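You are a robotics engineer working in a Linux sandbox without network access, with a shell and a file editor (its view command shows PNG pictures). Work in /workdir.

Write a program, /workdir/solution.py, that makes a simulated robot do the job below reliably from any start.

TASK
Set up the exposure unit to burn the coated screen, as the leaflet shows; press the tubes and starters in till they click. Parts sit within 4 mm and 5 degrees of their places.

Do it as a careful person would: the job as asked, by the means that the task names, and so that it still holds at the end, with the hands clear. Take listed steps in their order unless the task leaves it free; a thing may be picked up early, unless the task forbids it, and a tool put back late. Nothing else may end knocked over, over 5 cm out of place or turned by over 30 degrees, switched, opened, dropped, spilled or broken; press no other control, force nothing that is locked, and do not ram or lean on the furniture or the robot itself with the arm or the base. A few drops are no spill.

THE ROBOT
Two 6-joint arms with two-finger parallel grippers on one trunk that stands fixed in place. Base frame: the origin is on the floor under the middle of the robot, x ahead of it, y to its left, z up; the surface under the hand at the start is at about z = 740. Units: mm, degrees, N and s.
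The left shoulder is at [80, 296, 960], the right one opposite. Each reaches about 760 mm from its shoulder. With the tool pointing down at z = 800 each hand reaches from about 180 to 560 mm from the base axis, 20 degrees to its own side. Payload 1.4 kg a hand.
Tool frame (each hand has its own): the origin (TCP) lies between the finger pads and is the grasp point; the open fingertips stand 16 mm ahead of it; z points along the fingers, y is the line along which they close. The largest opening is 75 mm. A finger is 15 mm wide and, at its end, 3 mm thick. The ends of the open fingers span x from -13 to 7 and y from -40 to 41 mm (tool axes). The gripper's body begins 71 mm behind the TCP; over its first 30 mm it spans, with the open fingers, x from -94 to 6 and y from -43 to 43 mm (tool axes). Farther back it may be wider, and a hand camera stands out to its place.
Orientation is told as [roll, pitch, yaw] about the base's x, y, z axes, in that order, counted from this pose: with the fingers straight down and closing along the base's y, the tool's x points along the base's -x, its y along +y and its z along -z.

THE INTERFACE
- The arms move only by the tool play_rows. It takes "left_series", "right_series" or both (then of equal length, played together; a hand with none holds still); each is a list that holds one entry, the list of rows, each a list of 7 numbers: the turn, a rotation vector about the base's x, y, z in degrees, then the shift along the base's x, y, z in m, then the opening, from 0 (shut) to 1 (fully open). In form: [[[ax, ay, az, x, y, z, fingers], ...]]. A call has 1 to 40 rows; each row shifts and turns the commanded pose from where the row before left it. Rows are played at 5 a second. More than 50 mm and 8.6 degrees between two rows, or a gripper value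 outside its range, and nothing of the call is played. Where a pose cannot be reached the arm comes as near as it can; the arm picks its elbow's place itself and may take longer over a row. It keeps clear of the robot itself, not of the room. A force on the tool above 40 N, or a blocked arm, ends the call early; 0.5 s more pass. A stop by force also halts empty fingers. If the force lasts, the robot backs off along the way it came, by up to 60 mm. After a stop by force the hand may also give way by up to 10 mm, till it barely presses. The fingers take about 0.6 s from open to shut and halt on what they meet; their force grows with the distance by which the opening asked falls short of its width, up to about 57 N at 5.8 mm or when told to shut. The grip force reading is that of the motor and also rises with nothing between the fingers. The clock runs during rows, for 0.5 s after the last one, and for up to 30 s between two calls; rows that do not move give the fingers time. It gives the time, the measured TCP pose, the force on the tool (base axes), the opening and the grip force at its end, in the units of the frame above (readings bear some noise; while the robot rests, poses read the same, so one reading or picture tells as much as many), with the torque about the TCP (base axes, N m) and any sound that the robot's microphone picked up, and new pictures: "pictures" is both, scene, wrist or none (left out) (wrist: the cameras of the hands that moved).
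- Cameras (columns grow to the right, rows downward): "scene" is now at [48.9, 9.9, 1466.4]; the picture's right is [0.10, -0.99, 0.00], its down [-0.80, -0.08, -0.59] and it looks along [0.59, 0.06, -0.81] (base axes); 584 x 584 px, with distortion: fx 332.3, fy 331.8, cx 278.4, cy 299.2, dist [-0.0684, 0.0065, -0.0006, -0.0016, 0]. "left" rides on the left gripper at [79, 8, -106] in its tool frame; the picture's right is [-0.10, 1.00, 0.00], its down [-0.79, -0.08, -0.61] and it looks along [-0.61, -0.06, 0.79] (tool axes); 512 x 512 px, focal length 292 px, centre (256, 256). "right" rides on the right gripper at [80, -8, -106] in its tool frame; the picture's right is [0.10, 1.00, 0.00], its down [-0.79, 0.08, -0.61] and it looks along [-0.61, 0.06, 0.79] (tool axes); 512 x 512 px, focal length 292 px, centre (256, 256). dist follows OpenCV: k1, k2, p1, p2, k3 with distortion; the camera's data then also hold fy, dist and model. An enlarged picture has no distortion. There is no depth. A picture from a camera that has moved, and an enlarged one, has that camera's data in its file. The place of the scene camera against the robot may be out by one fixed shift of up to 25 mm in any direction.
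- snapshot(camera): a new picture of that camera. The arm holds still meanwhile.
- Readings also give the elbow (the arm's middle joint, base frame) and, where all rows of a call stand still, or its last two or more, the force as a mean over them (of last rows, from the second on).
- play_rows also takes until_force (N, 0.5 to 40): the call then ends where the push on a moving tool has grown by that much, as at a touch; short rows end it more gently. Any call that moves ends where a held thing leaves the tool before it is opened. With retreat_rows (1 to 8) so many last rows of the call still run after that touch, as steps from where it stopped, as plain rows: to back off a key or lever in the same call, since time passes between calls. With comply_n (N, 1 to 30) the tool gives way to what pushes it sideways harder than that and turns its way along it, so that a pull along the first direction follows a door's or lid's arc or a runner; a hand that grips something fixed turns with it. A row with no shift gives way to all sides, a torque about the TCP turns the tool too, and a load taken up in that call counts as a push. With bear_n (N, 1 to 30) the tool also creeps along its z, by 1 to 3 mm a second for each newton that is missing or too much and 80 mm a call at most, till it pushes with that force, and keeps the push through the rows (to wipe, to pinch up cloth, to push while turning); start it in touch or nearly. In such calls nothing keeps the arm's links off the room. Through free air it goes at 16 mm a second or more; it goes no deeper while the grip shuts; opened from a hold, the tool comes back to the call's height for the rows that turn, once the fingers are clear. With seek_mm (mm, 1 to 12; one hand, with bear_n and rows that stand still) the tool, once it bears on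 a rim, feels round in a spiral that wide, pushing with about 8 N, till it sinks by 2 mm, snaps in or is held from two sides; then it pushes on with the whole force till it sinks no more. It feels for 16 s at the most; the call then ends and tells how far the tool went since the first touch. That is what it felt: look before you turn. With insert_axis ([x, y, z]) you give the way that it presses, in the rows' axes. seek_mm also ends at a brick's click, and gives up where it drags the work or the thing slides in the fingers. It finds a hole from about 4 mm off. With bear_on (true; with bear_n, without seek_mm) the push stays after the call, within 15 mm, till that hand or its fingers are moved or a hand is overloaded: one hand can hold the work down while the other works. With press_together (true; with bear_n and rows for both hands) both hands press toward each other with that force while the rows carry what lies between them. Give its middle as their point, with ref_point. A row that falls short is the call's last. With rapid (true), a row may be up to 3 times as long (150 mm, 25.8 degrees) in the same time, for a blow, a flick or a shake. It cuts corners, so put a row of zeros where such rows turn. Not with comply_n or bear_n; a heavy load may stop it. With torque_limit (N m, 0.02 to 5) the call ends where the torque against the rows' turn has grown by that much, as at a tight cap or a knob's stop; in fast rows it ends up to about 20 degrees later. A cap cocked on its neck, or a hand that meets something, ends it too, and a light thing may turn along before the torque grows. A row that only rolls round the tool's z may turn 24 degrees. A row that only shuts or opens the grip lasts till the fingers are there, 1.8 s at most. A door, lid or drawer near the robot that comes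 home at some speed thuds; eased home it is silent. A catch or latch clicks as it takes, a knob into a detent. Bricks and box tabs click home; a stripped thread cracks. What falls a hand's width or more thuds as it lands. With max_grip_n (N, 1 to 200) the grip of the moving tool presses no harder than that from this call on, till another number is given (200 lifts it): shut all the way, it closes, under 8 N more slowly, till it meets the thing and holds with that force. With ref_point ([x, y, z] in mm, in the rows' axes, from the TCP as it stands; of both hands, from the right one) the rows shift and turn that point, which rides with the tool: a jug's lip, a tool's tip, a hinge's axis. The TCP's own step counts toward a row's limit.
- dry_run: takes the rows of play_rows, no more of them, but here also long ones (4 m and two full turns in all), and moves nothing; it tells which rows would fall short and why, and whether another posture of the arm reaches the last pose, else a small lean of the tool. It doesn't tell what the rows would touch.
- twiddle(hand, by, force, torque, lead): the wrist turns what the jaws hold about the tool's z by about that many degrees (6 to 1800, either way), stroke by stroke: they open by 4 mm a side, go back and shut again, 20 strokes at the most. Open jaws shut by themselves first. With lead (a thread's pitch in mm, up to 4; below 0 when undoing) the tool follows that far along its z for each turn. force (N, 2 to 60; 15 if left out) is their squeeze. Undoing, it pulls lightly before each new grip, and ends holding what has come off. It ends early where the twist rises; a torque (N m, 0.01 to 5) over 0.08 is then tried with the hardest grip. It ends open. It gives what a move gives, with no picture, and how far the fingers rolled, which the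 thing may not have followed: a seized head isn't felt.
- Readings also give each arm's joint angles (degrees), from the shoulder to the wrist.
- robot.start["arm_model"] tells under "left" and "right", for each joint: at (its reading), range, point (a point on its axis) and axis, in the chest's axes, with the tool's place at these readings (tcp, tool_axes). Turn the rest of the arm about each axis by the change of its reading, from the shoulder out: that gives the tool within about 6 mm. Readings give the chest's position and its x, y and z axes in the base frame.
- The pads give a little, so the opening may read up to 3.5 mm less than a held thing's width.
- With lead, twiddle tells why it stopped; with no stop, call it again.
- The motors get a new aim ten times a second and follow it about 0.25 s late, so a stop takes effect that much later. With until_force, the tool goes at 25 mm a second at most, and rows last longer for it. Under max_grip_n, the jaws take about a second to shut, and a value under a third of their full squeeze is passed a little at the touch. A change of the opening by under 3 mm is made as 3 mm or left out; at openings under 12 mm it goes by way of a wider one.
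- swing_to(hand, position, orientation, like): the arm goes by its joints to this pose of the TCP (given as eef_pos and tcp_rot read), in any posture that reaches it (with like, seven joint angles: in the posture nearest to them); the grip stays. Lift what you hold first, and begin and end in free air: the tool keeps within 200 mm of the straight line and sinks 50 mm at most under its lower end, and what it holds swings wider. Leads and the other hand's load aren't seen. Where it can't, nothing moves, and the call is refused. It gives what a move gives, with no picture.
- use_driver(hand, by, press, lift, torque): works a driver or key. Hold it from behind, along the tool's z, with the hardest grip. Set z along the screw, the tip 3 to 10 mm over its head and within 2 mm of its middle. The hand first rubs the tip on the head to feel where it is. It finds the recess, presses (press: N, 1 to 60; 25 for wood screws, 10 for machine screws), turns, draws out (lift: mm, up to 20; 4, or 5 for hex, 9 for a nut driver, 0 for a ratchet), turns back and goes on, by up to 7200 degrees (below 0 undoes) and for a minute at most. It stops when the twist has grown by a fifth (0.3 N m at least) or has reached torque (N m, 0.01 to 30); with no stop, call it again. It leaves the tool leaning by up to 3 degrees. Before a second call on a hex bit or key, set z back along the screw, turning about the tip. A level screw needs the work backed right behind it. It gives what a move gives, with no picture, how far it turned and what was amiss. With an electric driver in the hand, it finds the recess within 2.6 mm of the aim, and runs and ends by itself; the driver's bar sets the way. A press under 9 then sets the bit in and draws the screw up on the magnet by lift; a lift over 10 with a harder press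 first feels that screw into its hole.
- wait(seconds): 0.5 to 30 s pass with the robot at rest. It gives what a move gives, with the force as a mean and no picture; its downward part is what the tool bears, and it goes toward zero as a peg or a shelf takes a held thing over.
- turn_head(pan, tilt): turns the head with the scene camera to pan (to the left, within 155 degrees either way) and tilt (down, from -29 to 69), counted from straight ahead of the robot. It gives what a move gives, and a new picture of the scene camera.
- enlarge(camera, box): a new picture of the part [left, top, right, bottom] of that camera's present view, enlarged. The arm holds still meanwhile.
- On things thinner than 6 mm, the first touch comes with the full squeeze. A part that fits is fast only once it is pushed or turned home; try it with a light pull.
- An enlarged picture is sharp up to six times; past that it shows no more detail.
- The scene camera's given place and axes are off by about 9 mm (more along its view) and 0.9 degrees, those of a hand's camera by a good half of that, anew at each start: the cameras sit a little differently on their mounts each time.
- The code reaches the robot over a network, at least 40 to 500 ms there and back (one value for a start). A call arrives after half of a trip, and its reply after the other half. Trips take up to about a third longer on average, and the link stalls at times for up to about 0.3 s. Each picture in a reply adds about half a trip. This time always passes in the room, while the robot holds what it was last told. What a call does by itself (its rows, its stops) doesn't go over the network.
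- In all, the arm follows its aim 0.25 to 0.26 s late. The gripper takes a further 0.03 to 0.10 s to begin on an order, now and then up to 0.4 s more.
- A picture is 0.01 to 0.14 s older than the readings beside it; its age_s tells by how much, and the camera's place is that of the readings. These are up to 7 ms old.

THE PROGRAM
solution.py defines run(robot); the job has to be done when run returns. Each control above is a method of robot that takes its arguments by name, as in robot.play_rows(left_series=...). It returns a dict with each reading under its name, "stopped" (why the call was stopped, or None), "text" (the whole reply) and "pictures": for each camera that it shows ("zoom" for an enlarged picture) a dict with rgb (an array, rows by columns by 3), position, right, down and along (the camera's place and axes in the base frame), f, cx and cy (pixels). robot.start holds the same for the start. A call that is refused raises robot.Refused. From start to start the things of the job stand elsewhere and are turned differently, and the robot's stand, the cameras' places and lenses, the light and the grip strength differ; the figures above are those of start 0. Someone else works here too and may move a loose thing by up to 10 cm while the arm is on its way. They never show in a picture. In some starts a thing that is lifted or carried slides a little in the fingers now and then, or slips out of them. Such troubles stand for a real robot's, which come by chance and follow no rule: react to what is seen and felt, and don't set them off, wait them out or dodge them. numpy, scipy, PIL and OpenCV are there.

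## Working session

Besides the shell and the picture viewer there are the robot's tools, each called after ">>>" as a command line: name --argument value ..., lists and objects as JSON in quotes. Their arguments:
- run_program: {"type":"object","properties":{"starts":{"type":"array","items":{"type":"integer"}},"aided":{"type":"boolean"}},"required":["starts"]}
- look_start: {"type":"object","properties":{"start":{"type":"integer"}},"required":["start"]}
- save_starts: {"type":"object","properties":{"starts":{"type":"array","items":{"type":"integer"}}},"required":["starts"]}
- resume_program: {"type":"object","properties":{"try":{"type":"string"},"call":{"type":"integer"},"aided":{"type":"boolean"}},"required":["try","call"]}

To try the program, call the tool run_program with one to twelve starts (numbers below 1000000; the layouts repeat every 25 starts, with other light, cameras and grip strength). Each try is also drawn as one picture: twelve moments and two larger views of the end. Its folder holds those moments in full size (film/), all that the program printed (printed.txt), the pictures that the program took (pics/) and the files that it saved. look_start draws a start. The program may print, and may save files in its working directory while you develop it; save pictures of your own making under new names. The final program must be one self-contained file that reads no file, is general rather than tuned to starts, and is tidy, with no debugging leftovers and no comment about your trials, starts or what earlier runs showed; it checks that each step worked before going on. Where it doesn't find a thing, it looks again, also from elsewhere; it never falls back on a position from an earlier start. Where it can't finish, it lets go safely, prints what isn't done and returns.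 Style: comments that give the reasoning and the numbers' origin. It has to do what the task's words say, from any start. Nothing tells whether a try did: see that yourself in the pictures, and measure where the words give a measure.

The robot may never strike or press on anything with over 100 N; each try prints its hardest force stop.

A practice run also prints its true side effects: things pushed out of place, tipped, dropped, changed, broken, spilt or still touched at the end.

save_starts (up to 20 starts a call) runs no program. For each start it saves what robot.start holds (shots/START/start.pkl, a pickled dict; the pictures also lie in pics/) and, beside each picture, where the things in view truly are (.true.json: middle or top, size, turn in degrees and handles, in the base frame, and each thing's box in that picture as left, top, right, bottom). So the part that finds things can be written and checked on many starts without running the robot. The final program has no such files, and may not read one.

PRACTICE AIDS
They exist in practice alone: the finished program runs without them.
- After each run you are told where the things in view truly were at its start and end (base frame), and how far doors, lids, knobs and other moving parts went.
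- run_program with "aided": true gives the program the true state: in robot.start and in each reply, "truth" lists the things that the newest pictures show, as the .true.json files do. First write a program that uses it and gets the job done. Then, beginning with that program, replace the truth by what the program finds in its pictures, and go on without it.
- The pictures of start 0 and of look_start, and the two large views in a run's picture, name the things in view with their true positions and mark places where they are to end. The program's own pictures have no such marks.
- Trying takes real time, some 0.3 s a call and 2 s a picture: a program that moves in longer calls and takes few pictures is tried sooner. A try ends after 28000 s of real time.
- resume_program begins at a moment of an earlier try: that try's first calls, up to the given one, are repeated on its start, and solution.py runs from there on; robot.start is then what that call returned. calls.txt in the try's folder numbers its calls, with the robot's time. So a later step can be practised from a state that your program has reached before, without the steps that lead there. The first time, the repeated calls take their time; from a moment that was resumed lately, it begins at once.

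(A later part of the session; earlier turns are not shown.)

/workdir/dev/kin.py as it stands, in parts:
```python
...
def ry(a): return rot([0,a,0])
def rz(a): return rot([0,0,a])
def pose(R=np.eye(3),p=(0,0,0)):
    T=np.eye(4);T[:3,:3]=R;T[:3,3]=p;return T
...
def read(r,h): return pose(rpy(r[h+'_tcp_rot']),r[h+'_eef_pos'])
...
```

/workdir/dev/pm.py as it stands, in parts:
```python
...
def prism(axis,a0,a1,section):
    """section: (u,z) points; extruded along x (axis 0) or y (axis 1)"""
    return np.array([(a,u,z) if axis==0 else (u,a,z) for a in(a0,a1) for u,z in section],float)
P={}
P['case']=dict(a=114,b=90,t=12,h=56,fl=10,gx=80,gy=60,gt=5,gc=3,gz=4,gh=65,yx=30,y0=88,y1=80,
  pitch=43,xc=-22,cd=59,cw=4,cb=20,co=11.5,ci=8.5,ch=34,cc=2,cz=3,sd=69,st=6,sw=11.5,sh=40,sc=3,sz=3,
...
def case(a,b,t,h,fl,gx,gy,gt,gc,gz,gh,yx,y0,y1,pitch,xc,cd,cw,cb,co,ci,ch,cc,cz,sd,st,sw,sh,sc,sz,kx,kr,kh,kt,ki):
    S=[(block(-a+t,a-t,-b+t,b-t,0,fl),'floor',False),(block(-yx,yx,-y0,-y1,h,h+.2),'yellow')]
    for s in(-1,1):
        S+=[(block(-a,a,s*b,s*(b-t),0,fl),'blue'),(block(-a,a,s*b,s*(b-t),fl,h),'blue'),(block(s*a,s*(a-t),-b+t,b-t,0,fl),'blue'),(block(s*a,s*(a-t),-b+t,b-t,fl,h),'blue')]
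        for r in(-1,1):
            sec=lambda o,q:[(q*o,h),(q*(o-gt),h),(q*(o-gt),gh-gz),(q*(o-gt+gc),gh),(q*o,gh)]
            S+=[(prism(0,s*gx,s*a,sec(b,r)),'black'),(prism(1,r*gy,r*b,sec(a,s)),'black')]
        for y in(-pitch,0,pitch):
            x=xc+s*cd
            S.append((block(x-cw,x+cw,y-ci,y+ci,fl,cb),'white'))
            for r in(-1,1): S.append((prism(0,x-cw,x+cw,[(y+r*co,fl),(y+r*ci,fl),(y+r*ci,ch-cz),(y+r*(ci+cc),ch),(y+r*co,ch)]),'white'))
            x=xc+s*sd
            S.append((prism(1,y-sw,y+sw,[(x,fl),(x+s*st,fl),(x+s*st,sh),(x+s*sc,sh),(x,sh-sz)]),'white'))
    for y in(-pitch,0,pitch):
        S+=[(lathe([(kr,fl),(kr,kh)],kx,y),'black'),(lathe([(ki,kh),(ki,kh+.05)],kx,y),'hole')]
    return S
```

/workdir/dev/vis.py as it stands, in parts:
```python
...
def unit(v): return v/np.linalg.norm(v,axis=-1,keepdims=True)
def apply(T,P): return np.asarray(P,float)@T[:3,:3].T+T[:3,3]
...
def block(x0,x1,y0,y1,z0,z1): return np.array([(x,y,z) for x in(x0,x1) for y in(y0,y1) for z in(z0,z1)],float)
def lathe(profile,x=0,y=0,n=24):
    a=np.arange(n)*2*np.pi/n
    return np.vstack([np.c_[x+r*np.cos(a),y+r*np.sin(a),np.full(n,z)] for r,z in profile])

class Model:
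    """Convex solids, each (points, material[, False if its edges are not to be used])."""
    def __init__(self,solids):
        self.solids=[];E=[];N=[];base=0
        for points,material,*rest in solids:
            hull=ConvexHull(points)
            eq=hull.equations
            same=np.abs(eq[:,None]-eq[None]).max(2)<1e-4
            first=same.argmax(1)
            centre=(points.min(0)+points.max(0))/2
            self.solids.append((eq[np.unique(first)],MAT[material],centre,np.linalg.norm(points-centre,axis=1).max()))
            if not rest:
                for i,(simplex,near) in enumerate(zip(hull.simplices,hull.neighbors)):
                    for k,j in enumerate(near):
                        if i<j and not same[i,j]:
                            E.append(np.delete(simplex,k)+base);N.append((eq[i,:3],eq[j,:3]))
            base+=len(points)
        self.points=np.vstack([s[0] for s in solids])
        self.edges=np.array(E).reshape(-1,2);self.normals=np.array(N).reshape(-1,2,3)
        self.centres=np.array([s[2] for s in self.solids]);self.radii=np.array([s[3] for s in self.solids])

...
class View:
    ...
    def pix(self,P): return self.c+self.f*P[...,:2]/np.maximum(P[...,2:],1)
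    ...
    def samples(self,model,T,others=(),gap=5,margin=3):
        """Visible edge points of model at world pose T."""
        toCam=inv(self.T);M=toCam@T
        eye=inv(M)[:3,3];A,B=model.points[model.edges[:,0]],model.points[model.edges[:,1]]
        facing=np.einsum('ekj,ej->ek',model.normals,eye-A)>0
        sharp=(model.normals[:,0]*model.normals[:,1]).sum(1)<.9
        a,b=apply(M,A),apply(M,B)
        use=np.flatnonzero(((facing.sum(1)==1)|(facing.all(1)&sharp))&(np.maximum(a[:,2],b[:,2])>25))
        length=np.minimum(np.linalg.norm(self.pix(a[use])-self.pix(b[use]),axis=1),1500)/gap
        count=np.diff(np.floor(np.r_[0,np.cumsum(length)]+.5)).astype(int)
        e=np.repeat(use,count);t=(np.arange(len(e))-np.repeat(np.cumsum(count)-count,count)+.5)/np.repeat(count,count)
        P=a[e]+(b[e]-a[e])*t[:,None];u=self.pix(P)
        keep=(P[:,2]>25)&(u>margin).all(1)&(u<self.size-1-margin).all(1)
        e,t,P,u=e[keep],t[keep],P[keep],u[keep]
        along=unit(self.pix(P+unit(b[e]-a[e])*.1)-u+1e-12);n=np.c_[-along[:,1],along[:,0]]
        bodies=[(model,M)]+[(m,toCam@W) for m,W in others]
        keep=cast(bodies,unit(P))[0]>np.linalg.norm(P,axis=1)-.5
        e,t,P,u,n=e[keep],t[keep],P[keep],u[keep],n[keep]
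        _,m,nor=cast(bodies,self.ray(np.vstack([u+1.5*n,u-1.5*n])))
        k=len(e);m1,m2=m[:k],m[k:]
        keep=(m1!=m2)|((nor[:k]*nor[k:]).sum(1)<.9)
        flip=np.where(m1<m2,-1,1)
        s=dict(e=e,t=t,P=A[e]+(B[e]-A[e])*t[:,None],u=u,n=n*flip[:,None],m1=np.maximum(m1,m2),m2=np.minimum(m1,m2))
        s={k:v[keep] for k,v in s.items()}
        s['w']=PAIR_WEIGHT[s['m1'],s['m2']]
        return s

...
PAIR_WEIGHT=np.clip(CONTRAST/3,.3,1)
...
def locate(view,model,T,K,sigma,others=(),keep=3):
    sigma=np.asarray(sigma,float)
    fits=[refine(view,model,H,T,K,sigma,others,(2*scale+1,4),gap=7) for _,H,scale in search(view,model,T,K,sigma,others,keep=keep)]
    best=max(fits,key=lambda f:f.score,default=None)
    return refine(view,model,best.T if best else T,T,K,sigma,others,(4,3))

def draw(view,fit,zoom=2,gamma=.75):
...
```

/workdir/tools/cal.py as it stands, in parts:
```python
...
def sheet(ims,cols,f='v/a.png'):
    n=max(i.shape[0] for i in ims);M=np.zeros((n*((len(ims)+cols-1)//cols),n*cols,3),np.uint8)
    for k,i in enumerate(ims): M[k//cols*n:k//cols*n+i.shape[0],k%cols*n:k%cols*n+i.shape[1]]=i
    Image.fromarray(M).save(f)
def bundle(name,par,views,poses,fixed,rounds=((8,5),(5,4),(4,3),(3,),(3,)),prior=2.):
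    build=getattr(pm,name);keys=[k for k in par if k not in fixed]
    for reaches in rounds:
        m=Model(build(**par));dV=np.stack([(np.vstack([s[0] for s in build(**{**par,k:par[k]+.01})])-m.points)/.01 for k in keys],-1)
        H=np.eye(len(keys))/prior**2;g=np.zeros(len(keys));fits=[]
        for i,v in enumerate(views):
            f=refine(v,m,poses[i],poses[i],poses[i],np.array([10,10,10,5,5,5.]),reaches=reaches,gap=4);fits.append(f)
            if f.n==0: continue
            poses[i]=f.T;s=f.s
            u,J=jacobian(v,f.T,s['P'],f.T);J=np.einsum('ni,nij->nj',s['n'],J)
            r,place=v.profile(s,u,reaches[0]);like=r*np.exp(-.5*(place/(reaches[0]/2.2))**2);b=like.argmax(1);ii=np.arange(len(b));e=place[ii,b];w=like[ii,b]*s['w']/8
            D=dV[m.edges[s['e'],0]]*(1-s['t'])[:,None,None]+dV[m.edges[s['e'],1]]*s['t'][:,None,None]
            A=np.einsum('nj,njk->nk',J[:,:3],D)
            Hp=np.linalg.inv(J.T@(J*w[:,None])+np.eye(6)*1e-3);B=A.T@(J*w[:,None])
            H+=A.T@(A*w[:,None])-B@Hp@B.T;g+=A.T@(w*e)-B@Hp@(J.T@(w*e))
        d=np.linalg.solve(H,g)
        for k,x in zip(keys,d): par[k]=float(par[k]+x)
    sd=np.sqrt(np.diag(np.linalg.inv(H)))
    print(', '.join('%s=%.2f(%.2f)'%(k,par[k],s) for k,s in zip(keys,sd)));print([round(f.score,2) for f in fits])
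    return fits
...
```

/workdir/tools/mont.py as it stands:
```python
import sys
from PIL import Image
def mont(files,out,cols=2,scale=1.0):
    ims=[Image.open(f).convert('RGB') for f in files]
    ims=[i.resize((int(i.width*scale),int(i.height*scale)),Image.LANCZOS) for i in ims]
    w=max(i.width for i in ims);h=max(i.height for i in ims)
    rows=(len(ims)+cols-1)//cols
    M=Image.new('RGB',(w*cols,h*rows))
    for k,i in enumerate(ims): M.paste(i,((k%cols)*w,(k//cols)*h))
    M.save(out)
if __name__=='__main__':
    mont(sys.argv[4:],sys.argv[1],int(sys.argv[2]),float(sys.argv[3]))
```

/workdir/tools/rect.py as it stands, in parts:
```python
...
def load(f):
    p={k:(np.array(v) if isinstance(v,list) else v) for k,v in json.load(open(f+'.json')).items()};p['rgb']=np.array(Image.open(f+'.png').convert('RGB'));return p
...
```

View /workdir/v/a.png

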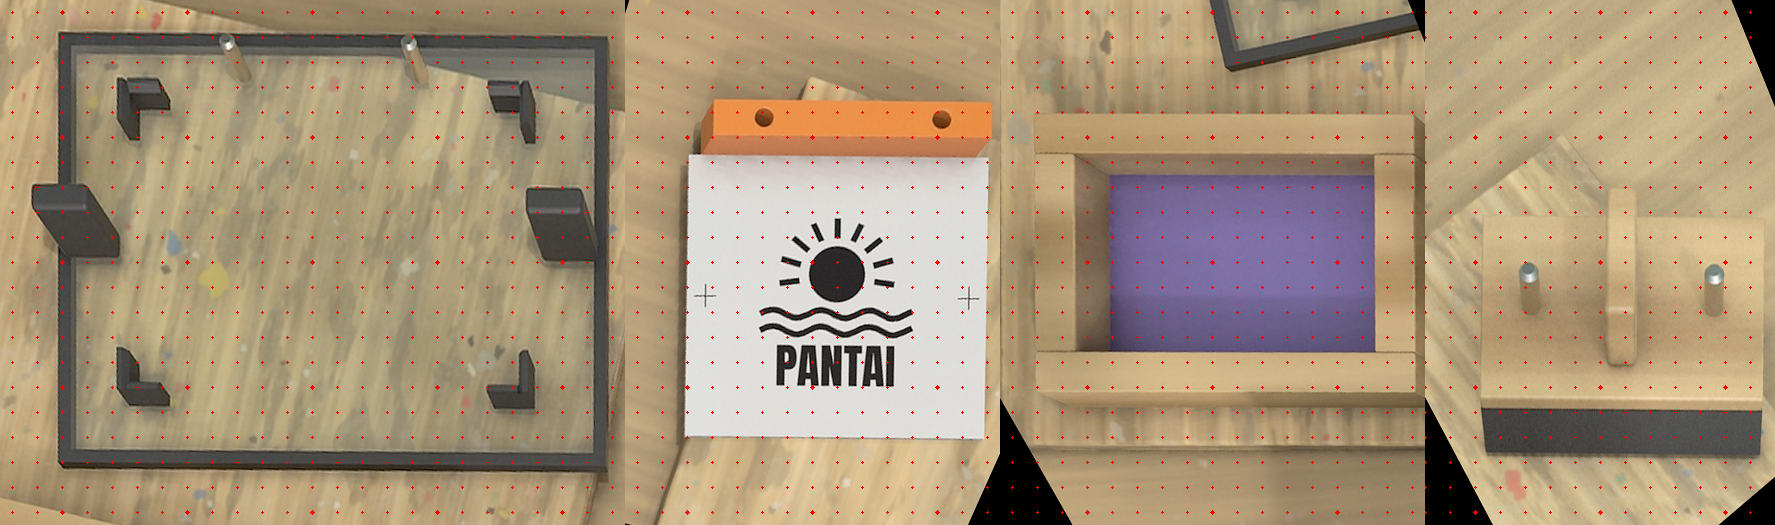

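```bash
cd /workdir; python3 - <<'EOF'
import re
s=open('dev/vis.py').read()
s=s.replace("self.solids=[];E=[];N=[];base=0","self.solids=[];E=[];N=[];Rr=[];base=0")
s=s.replace("            if not rest:\n","            if not rest or rest[0] is not None:\n")
s=s.replace("N.append((eq[i,:3],eq[j,:3]))","N.append((eq[i,:3],eq[j,:3]));Rr.append(rest[0] if rest else 0)")
s=s.replace("        self.centres=","        self.rounding=np.array(Rr,float)\n        self.centres=")
s=s.replace("""        s=dict(e=e,t=t,P=A[e]+(B[e]-A[e])*t[:,None],u=u,""","""        P=A[e]+(B[e]-A[e])*t[:,None];both=model.normals[e].sum(1);crease=facing[e].all(1)
        out=unit(np.cross(B[e]-A[e],eye-P));out*=np.sign((out*both).sum(1,keepdims=True))
        rd=np.where(crease[:,None],unit(both),out)-both
        P=P+model.rounding[e,None]*rd;u=self.pix(apply(M,P))
        s=dict(e=e,t=t,P=P,rd=rd*(model.rounding[e,None]>0),soft=crease&(model.rounding[e]>0),u=u,""")
s=s.replace("s['w']=PAIR_WEIGHT[s['m1'],s['m2']]","s['w']=PAIR_WEIGHT[s['m1'],s['m2']]*np.where(s['soft'],.5,1)")
open('dev/vis.py','w').write(s)
s=open('dev/pm.py').read()
s=s.replace("P['case']=dict(","P['case0']=dict(")
s=s.replace("'floor',False","'floor',None")
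s=s.replace("S+=[(block(-a,a,s*b,s*(b-t),0,fl),'blue'),(block(-a,a,s*b,s*(b-t),fl,h),'blue'),(block(s*a,s*(a-t),-b+t,b-t,0,fl),'blue'),(block(s*a,s*(a-t),-b+t,b-t,fl,h),'blue')]",
"S+=[(block(-a,a,s*b,s*(b-t),0,h),'blue',RR),(block(s*a,s*(a-t),-b+t,b-t,0,h),'blue',RR)]")
s=s.replace("(block(-a+t,a-t,-b+t,b-t,0,fl),'floor',None)","(block(-a+t,a-t,-b+t,b-t,0,fl),'floor')")
s=s.replace("P={}\n","P={};RR=1.2\n")
s+='''
P['case']=dict(a=114,b=90,t=12,h=56,fl=8,gx=84,gy=60,gt=4.7,gc=2,gz=2.2,gh=65,yx=30,y0=88,y1=80,pitch=45,xc=-24,cd=58,cw=4,cb=20,co=11.3,ci=8.2,ch=30,cc=2.5,cz=2,sd=69.4,st=6,sw=11,sh=37.5,sc=2,sz=2.2,kx=78,kr=15,kh=21,kt=15,ki=11)
P['plate']=dict(a=108,b=84,w=4.5,h=4.5,t0=82,t1=105,tw=4,th=30,g=4,bx=76.5,by=56.5,bt=4,lx=62,ly=42,bh=14,bc=2,bz=2,px=35,py=70,pr=3,ph=26,pc=1.2,y0=0)
def plate(a,b,w,h,t0,t1,tw,th,g,bx,by,bt,lx,ly,bh,bc,bz,px,py,pr,ph,pc,y0):
    S=[]
    for s in(-1,1):
        S+=[(block(-a,a,s*b,s*(b-w),0,h),'black'),(block(s*a,s*(a-w),-b+w,b-w,0,h),'black'),(block(s*t0,s*t1,-tw,tw,g,th),'black',1.5)]
        S+=[(lathe([(pr,g),(pr,ph-pc),(pr-pc,ph)],s*px,py,12),'mirror')]
        for r in(-1,1):
            sec=lambda o,q,c=0:[(c+q*(o+bt),g),(c+q*o,g),(c+q*o,bh-bz),(c+q*(o+bc),bh),(c+q*(o+bt),bh)]
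            S+=[(prism(0,s*lx,s*(bx+bt),sec(by,r,y0)),'black'),(prism(1,y0+r*ly,y0+r*(by+bt),sec(bx,s)),'black')]
    return S
P['positive']=dict(a=60,y0=-63,y1=50,t=.6,bx=55,b0=49,b1=63,bh=13,hx=35,hy=56,hr=3.7,sy=2,sr=11)
def positive(a,y0,y1,t,bx,b0,b1,bh,hx,hy,hr,sy,sr):
    return [(block(-a,a,y0,y1,0,t),'film'),(block(-bx,bx,b0,b1,0,bh),'orange'),(lathe([(sr,t),(sr,t+.05)],0,sy),'black')]+[(lathe([(hr,bh),(hr,bh+.05)],s*hx,hy,16),'hole') for s in(-1,1)]
P['screen']=dict(a=75,b=55,w=16,h=20,m=1)
def screen(a,b,w,h,m):
    S=[(block(-a+w,a-w,-b+w,b-w,0,m),'purple')]
    for s in(-1,1): S+=[(block(-a,a,s*b,s*(b-w),0,h),'beech',1.),(block(s*a,s*(a-w),-b+w,b-w,0,h),'beech',1.)]
    return S
P['pad']=dict(a=57.5,b=37.5,f=20,a2=57.5,b2=37.5,h=25,hx=5,hy=25,hh=47,px=37,pr=3.5,ph=44,pc=1.2)
def pad(a,b,f,a2,b2,h,hx,hy,hh,px,pr,ph,pc):
    return [(block(-a,a,-b,b,0,f),'black'),(block(-a2,a2,-b2,b2,f,h),'beech',1.),(block(-hx,hx,-hy,hy,h,hh),'beech',1.5)]+[x for s in(-1,1) for x in[(lathe([(pr,h),(pr,ph-pc)],s*px,0,12),'mirror'),(lathe([(pr,ph-pc),(pr-pc,ph)],s*px,0,12),'steel')]]
P['weight']=dict(r=18,h=18,hr=4.5)
def weight(r,h,hr):
    return [(lathe([(r,-h),(r,h)]),'mirror')]+[x for s in(-1,1) for x in[(lathe([(r,s*h),(r,s*(h+.03))]),'steel'),(lathe([(hr,s*h),(hr,s*(h+.06))],n=16),'hole')]]
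P['starter']=dict(r=10.5,h=18,c=1.5,cz=1.5,g0=7,g1=13,ct=1.5,ctz=1.5)
def starter(r,h,c,cz,g0,g1,ct,ctz):
    return [(lathe([(r-c,-h),(r,-h+cz),(r,g0)]),'white'),(lathe([(r,g0),(r,g1)]),'green'),(lathe([(r,g1),(r,h-ctz),(r-ct,h)]),'white')]
P['tube']=dict(r=7.8,l=68,c=59,rc=8)
def tube(r,l,c,rc):
    return [(lathe([(r,-c),(r,c)]),'lamp')]+[(lathe([(rc,s*c),(rc,s*l)]),'cap') for s in(-1,1)]
'''
open('dev/pm.py','w').write(s)
EOF
cat > tools/cal2.py <<'EOF'
from cal import *
STARTS=[0,1,2,3,4,5,7,8,11,12,13,14]
def tpose(t):
    n=t['name'].split()[-1]
    if n in('tube',): return [pose(rz(t['yaw'])@ry(90),t['centre'])]
    if n=='weight' and t['tilt']<20: return [pose(p=t['centre'])]
    if n in('starter','weight'): return [pose(rz(y)@ry(90),t['centre']) for y in range(0,360,20)]
    return [pose(rz(t['yaw']),(*t['centre'][:2],t['centre'][2]-t['size'][2]/2))]
def gather(name,par,kinds):
    m=Model(getattr(pm,name)(**par));views=[];poses=[]
    for s in STARTS:
        for e in pickle.load(open(f'runs/008_start{s}/log.pkl','rb')):
            if e['name'] in [k+name for k in kinds]:
                v=View(e['pic']);fs=[]
                for T in tpose(e['truth']):
                    r=4 if name=='pad' else 1.5
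                    if 'hand' in e: K=pose(T[:3,:3],read(e['read'],e['hand'])[:3,3]);sg=[9,9,9,3,3,3]
                    else: K=T;sg=[12,12,12,r,r,r]
                    if name in('starter','weight'): K=T;sg=[12,12,12,6,6,1]
                    fs.append(locate(v,m,T,K,sg,keep=1 if name=='starter' else 3))
                f=max(fs,key=lambda f:f.score);views.append(v);poses.append(f)
    print(name,' '.join('%.2f'%f.score for f in poses))
    return views,poses
if __name__=='__main__':
    name=sys.argv[1];par=P[name]
    fixed=dict(case=['pitch','h','kt','a'],plate=['a','th'],positive=['a','y0','t'],screen=['a','h'],pad=['a','hh'],weight=['r'],starter=['h'],tube=['l'])[name]
    views,fits=gather(name,par,['z_','h_'] if name not in('starter','weight') else ['hz_'])
    lim=np.median([f.score for f in fits])*.75
    keep=[i for i,f in enumerate(fits) if f.score>lim];views=[views[i] for i in keep];poses=[fits[i].T for i in keep]
    import builtins
    fits=bundle(name,par,views,poses,fixed,rounds=[(7,4)]*4+[(4,3)]*3)
    i=np.argsort([f.score for f in fits]);i=[i[0],i[len(i)//2],i[-1]]
    sheet([cv2.resize(draw(views[k],fits[k],1),(512,512)) for k in i],3,f'v/{name}.png')
EOF
sed -i "s/print(\[round(f.score,2) for f in fits\])/print('  ',' '.join('%.2f'%f.score for f in fits))/; s/'%s=%.2f(%.2f)'%(k,par\[k\],s)/'%s=%.2f'%(k,par[k])+('?' if s>.3 else '')/" tools/cal.py
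export OMP_NUM_THREADS=1; (for n in case positive pad starter; do python3 tools/cal2.py $n; done > v/o1.txt 2>&1 &  for n in plate screen weight tube; do python3 tools/cal2.py $n; done > v/o2.txt 2>&1; wait); cat v/o1.txt v/o2.txt; python3 tools/mont.py v/a.png 1 1 v/plate.png v/pad.png v/screen.png v/weight.png
```

```text
case 0.87 0.70 0.63 0.63 0.65 0.72 0.67 0.68 0.79 0.78 0.69 0.75 0.69 0.69 0.60 0.69 0.72 0.64 0.83 0.72 0.75 0.75 0.72 0.62 0.67 0.68 0.68 0.84 0.71 0.67 0.72 0.65 0.75 0.75 0.76 0.74 0.85 0.69 0.81 0.71 0.73 0.62 0.74 0.67 0.73 0.84 0.63 0.65 0.65 0.75 0.74 0.71 0.71 0.72 0.77 0.64 0.65 0.63 0.63 0.73 0.65 0.76 0.68 0.85 0.68 0.68 0.71 0.62 0.73 0.72 0.67 0.73 0.78 0.66 0.69 0.74 0.72 0.76 0.73 0.72 0.51 0.81 0.76 0.68 0.65 0.70 0.67 0.57 0.70 0.68 0.81 0.69 0.70 0.73 0.68 0.76 0.71 0.76 0.42 0.84 0.67 0.70 0.60 0.66 0.67 0.67 0.75 0.66
b=89.92, t=11.90, fl=7.95, gx=84.12, gy=60.00, gt=4.94, gc=1.98, gz=2.11, gh=65.14, yx=30.14, y0=88.10, y1=79.84, xc=-24.01, cd=58.07, cw=4.01, cb=19.74, co=11.23, ci=8.19, ch=30.02, cc=3.10, cz=1.71, sd=69.52, st=6.09, sw=11.06, sh=37.30, sc=2.01, sz=2.39, kx=78.04, kr=14.98, kh=20.91, ki=11.01
   0.88 0.71 0.63 0.64 0.67 0.72 0.67 0.68 0.80 0.79 0.70 0.75 0.69 0.69 0.60 0.69 0.72 0.64 0.84 0.73 0.75 0.77 0.72 0.57 0.69 0.68 0.68 0.85 0.73 0.69 0.74 0.67 0.76 0.77 0.76 0.75 0.86 0.69 0.81 0.72 0.74 0.63 0.75 0.68 0.72 0.85 0.64 0.65 0.65 0.75 0.74 0.71 0.70 0.72 0.79 0.64 0.67 0.65 0.65 0.73 0.66 0.77 0.69 0.85 0.68 0.68 0.72 0.62 0.73 0.73 0.68 0.74 0.80 0.67 0.70 0.74 0.71 0.77 0.74 0.72 0.83 0.75 0.70 0.66 0.71 0.68 0.57 0.71 0.71 0.83 0.69 0.71 0.73 0.68 0.77 0.72 0.76 0.85 0.66 0.70 0.61 0.66 0.70 0.63 0.77 0.68
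positive 0.86 0.89 0.81 0.89 0.86 0.87 0.84 0.86 0.85 0.88 0.84 0.91 0.83 0.86 0.86 0.86 0.84 0.48 0.84 0.84 0.85 0.89 0.84 0.84
y1=49.16, bx=54.96, b0=49.19, b1=63.20, bh=12.13, hx=35.11?, hy=55.57?, hr=1.00, sy=1.97, sr=11.25
   0.95 0.94 0.89 0.91 0.93 0.92 0.93 0.92 0.93 0.91 0.92 0.93 0.91 0.92 0.94 0.93 0.92 0.93 0.91 0.93 0.93 0.92 0.89
pad 0.50 0.68 0.66 0.77 0.63 0.67 0.58 0.62 0.72 0.61 0.74 0.68 0.75 0.63 0.73 0.62 0.70 0.58 0.64 0.58 0.66 0.66 0.68
b=37.67, f=19.42, a2=57.82, b2=37.97, h=23.67, hx=5.99, hy=25.07, px=37.06, pr=4.03, ph=40.07, pc=3.45
   0.63 0.79 0.78 0.83 0.75 0.78 0.72 0.79 0.75 0.70 0.82 0.75 0.83 0.83 0.73 0.80 0.80 0.78 0.71 0.72 0.67 0.79 0.78
starter 0.72 0.72 0.75 0.73 0.75 0.74 0.73 0.64 0.71 0.77 0.73 0.71 0.72 0.79 0.64 0.75 0.76 0.72 0.78 0.72 0.72 0.69 0.76 0.66 0.81 0.70 0.71 0.66 0.80 0.66 0.67
r=10.54, c=1.68, cz=1.39, g0=6.15, g1=12.05, ct=1.38, ctz=0.67
   0.92 0.88 0.88 0.94 0.84 0.88 0.81 0.86 0.87 0.86 0.91 0.90 0.91 0.91 0.89 0.67 0.85 0.86 0.89 0.90 0.90 0.88 0.90 0.88 0.88 0.91 0.89 0.89 0.86 0.86 0.85
plate 0.71 0.62 0.71 0.66 0.71 0.75 0.69 0.72 0.73 0.58 0.74 0.67 0.72 0.67 0.72 0.65 0.73 0.65 0.69 0.73 0.50 0.61 0.71 0.68
b=84.09, w=5.05, h=3.89, t0=83.03, t1=104.54, tw=4.66, g=3.95, bx=75.83, by=55.86, bt=3.99, lx=63.84, ly=43.95, bh=13.97, bc=1.93, bz=2.23, px=34.81, py=68.18, pr=2.84, ph=24.56?, pc=0.25, y0=-1.99
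   0.86 0.71 0.84 0.71 0.85 0.84 0.85 0.82 0.87 0.65 0.88 0.75 0.87 0.77 0.85 0.74 0.88 0.74 0.82 0.82 0.77 0.85 0.80
screen 0.88 0.86 0.93 0.73 0.88 0.82 0.89 0.84 0.93 0.89 0.89 0.79 0.92 0.87 0.89 0.79 0.92 0.69 0.87 0.75 0.72 0.81 0.91 0.78
b=54.88, w=16.08, m=1.61
   0.90 0.87 0.95 0.72 0.90 0.81 0.91 0.84 0.93 0.88 0.91 0.80 0.94 0.87 0.89 0.80 0.94 0.71 0.90 0.78 0.92 0.81 0.93 0.79
weight 0.76 0.85 0.87 0.87 0.85 0.89 0.81 0.88 0.86 0.89 0.86 0.81 0.82 0.87 0.86 0.73 0.85 0.76 0.82 0.88 0.85 0.40 0.85 0.80
h=17.95, hr=4.73
   0.78 0.88 0.90 0.89 0.87 0.91 0.85 0.90 0.88 0.92 0.87 0.84 0.86 0.90 0.89 0.76 0.86 0.79 0.84 0.90 0.88 0.87 0.83
tube 0.79 0.82 0.83 0.93 0.94 0.95 0.83 0.85 0.89 0.96 0.94 0.91 0.79 0.78 0.83 0.86 0.87 0.86 0.84 0.82 0.77 0.92 0.89 0.89 0.83 0.81 0.84 0.92 0.92 0.93 0.77 0.78 0.80 0.91 0.91 0.92 0.83 0.78 0.76 0.87 0.92 0.91 0.81 0.85 0.83 0.95 0.87 0.94 0.77 0.80 0.72 0.90 0.93 0.94 0.79 0.85 0.85 0.93 0.91 0.87 0.84 0.86 0.84 0.92 0.91 0.84 0.81 0.81 0.74 0.84 0.91 0.91
r=7.77, c=59.33, rc=7.80
   0.83 0.84 0.86 0.94 0.96 0.96 0.85 0.88 0.94 0.93 0.94 0.91 0.83 0.83 0.92 0.87 0.87 0.85 0.86 0.89 0.80 0.91 0.94 0.89 0.86 0.83 0.86 0.93 0.95 0.96 0.80 0.80 0.82 0.94 0.93 0.94 0.88 0.81 0.80 0.87 0.92 0.92 0.86 0.88 0.86 0.97 0.90 0.95 0.79 0.82 0.78 0.91 0.93 0.94 0.79 0.88 0.85 0.91 0.93 0.89 0.87 0.88 0.89 0.93 0.92 0.86 0.84 0.86 0.80 0.89 0.90 0.91
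```

View /workdir/v/a.png

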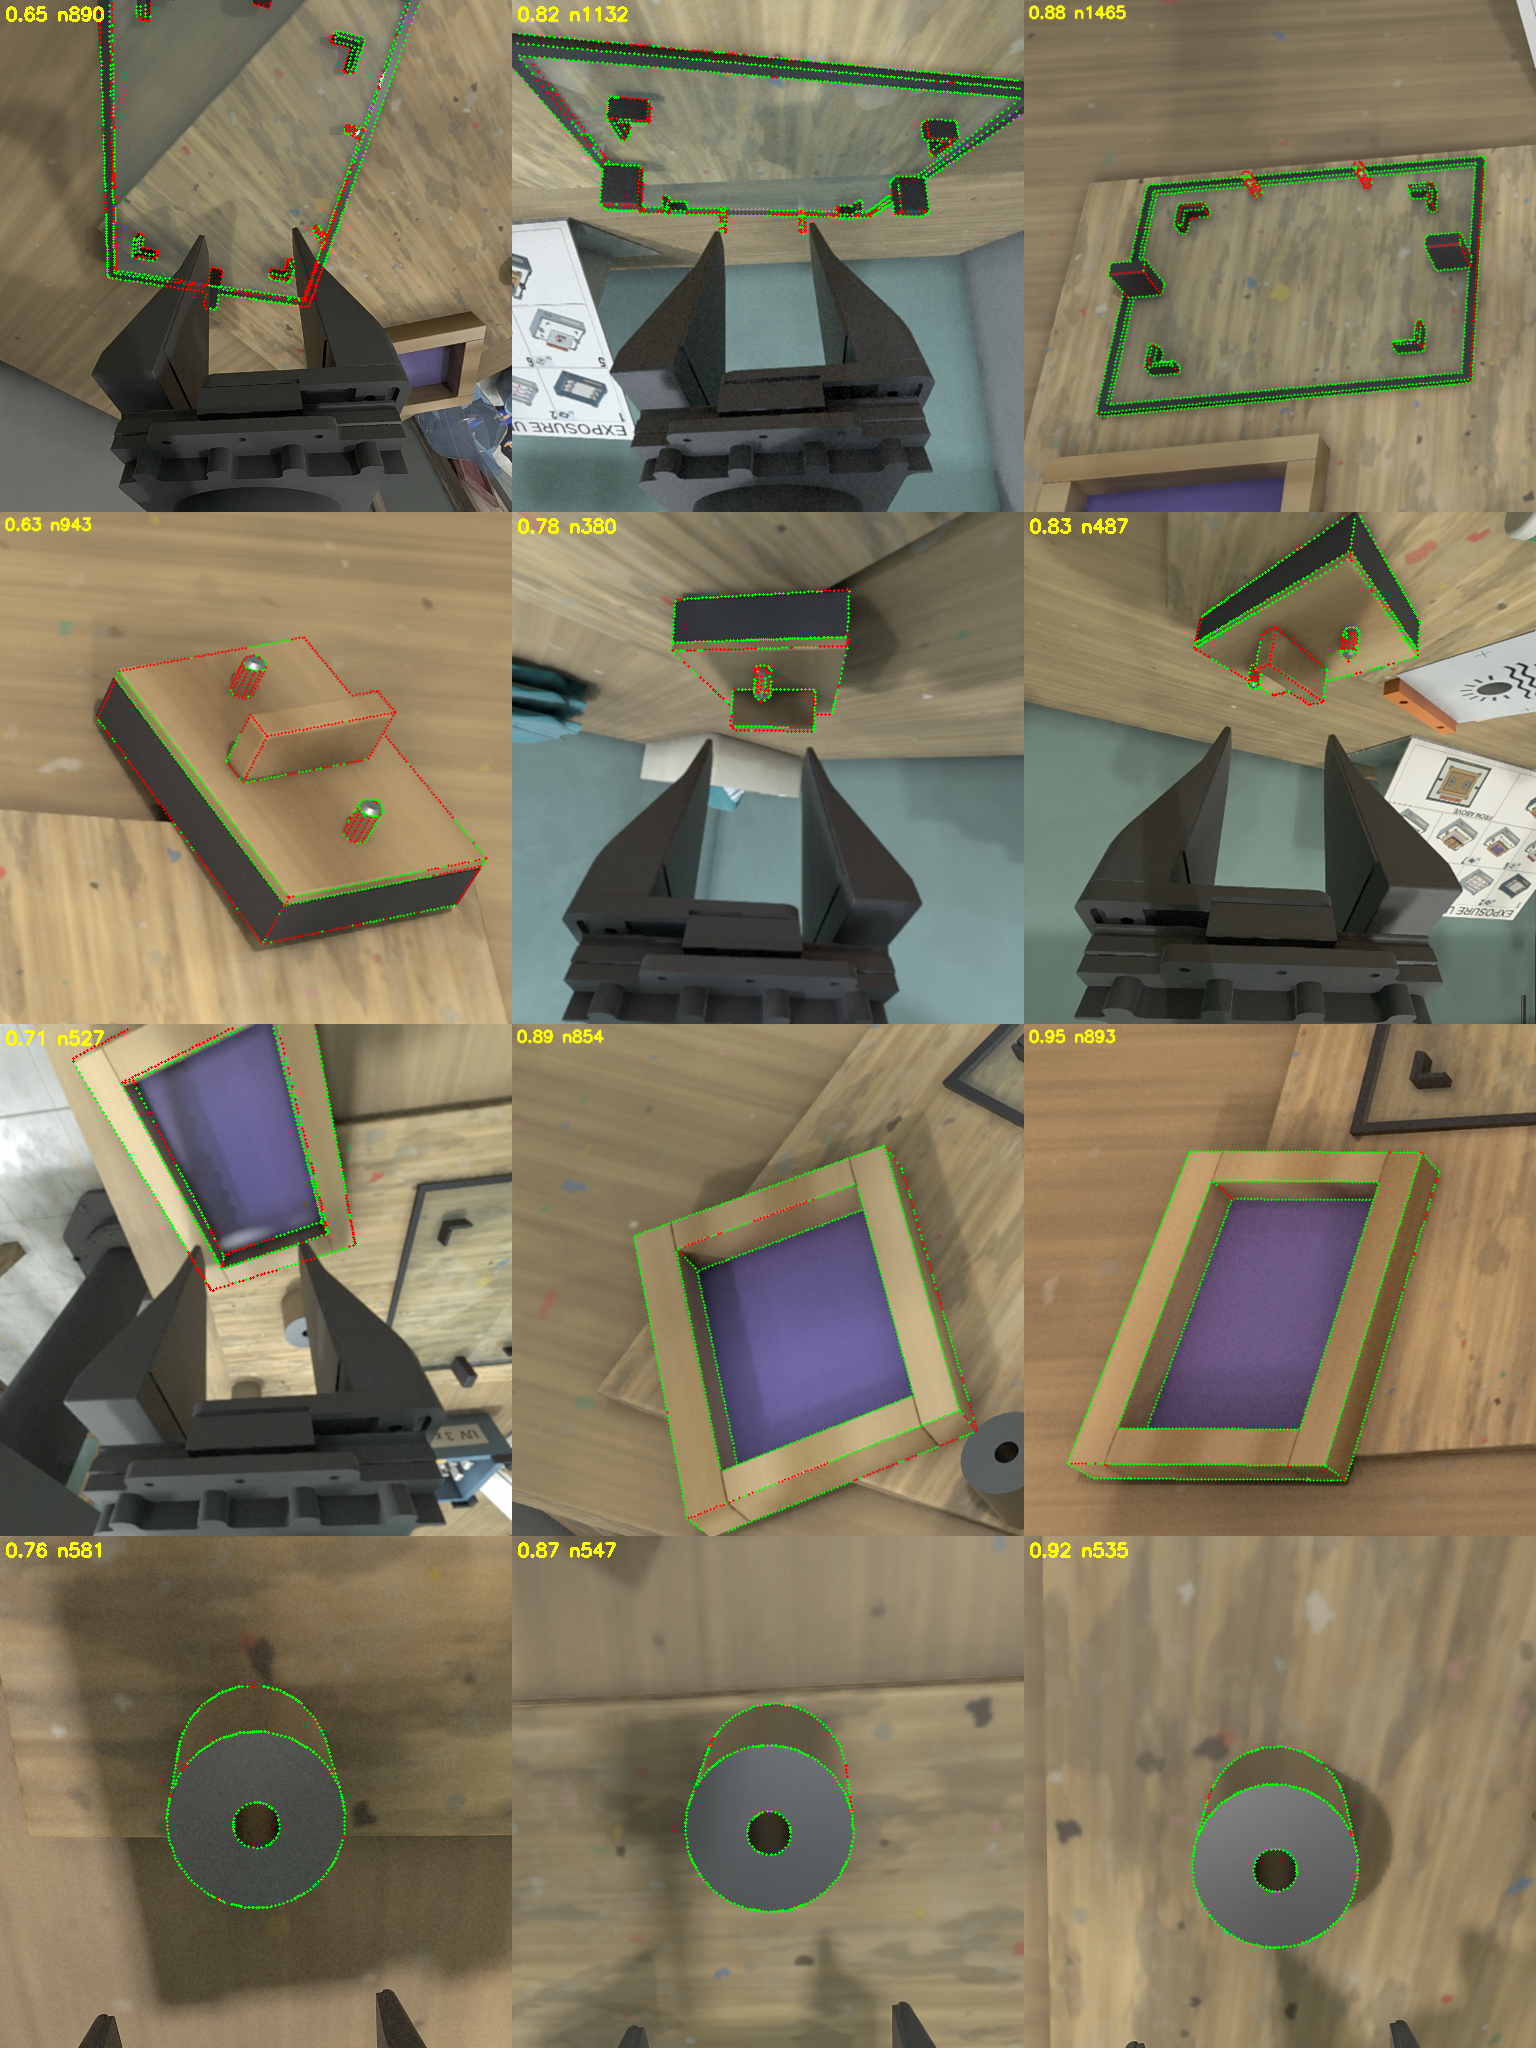

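```bash
cd /workdir; ls -la . dev tools runs | head -100
```

```text
.:
total 44
drwxr-xr-x  9 agent agent 4096 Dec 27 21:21 .
drwxr-xr-x 22 root  root  4096 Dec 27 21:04 ..
drwxr-xr-x  3 agent agent 4096 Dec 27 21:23 dev
drwxr-xr-x  2 agent agent 4096 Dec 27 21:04 pics
drwxr-xr-x 19 agent agent 4096 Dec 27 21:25 runs
drwxr-xr-x 17 agent agent 4096 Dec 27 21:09 shots
-rw-r--r--  1 agent agent 2529 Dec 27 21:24 solution.py
drwxr-xr-x  3 agent agent 4096 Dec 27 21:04 start0
drwxr-xr-x  2 agent agent 4096 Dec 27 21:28 tools
drwxr-xr-x  2 agent agent 4096 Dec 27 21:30 v

dev:
total 48
drwxr-xr-x 3 agent agent  4096 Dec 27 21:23 .
drwxr-xr-x 9 agent agent  4096 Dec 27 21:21 ..
drwxr-xr-x 2 agent agent  4096 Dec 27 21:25 __pycache__
-rw-r--r-- 1 agent agent  4443 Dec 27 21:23 case_cal.pkl
-rw-r--r-- 1 agent agent  1978 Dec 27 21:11 ex.py
-rw-r--r-- 1 agent agent  2139 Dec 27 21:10 kin.py
-rw-r--r-- 1 agent agent  4093 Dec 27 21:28 pm.py
-rw-r--r-- 1 agent agent 13480 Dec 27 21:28 vis.py

runs:
total 76
drwxr-xr-x 19 agent agent 4096 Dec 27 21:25 .
drwxr-xr-x  9 agent agent 4096 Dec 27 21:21 ..
drwxr-xr-x  4 agent agent 4096 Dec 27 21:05 001_start0
drwxr-xr-x  4 agent agent 4096 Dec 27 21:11 004_start0
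drwxr-xr-x  4 agent agent 4096 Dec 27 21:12 005_start0
drwxr-xr-x  4 agent agent 4096 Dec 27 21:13 006_start0
drwxr-xr-x  4 agent agent 4096 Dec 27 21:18 007_start0
drwxr-xr-x  4 agent agent 4096 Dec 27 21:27 008_start0
drwxr-xr-x  4 agent agent 4096 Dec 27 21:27 008_start1
drwxr-xr-x  4 agent agent 4096 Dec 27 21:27 008_start11
drwxr-xr-x  4 agent agent 4096 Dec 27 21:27 008_start12
drwxr-xr-x  4 agent agent 4096 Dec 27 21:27 008_start13
drwxr-xr-x  4 agent agent 4096 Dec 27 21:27 008_start14
drwxr-xr-x  4 agent agent 4096 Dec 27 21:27 008_start2
drwxr-xr-x  4 agent agent 4096 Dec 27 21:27 008_start3
drwxr-xr-x  4 agent agent 4096 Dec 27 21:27 008_start4
drwxr-xr-x  4 agent agent 4096 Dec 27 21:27 008_start5
drwxr-xr-x  4 agent agent 4096 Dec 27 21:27 008_start7
drwxr-xr-x  4 agent agent 4096 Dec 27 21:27 008_start8

tools:
total 44
drwxr-xr-x 2 agent agent 4096 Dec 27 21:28 .
drwxr-xr-x 9 agent agent 4096 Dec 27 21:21 ..
-rw-r--r-- 1 agent agent 2788 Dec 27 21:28 cal.py
-rw-r--r-- 1 agent agent  491 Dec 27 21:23 cal1.py
-rw-r--r-- 1 agent agent 1965 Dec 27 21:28 cal2.py
-rw-r--r-- 1 agent agent  815 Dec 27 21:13 grid.py
-rw-r--r-- 1 agent agent  525 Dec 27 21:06 mont.py
-rw-r--r-- 1 agent agent  985 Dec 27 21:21 rect.py
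-rw-r--r-- 1 agent agent  486 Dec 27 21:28 rect2.py
-rw-r--r-- 1 agent agent  568 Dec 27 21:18 showlog.py
-rw-r--r-- 1 agent agent  528 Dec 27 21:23 top.py
```

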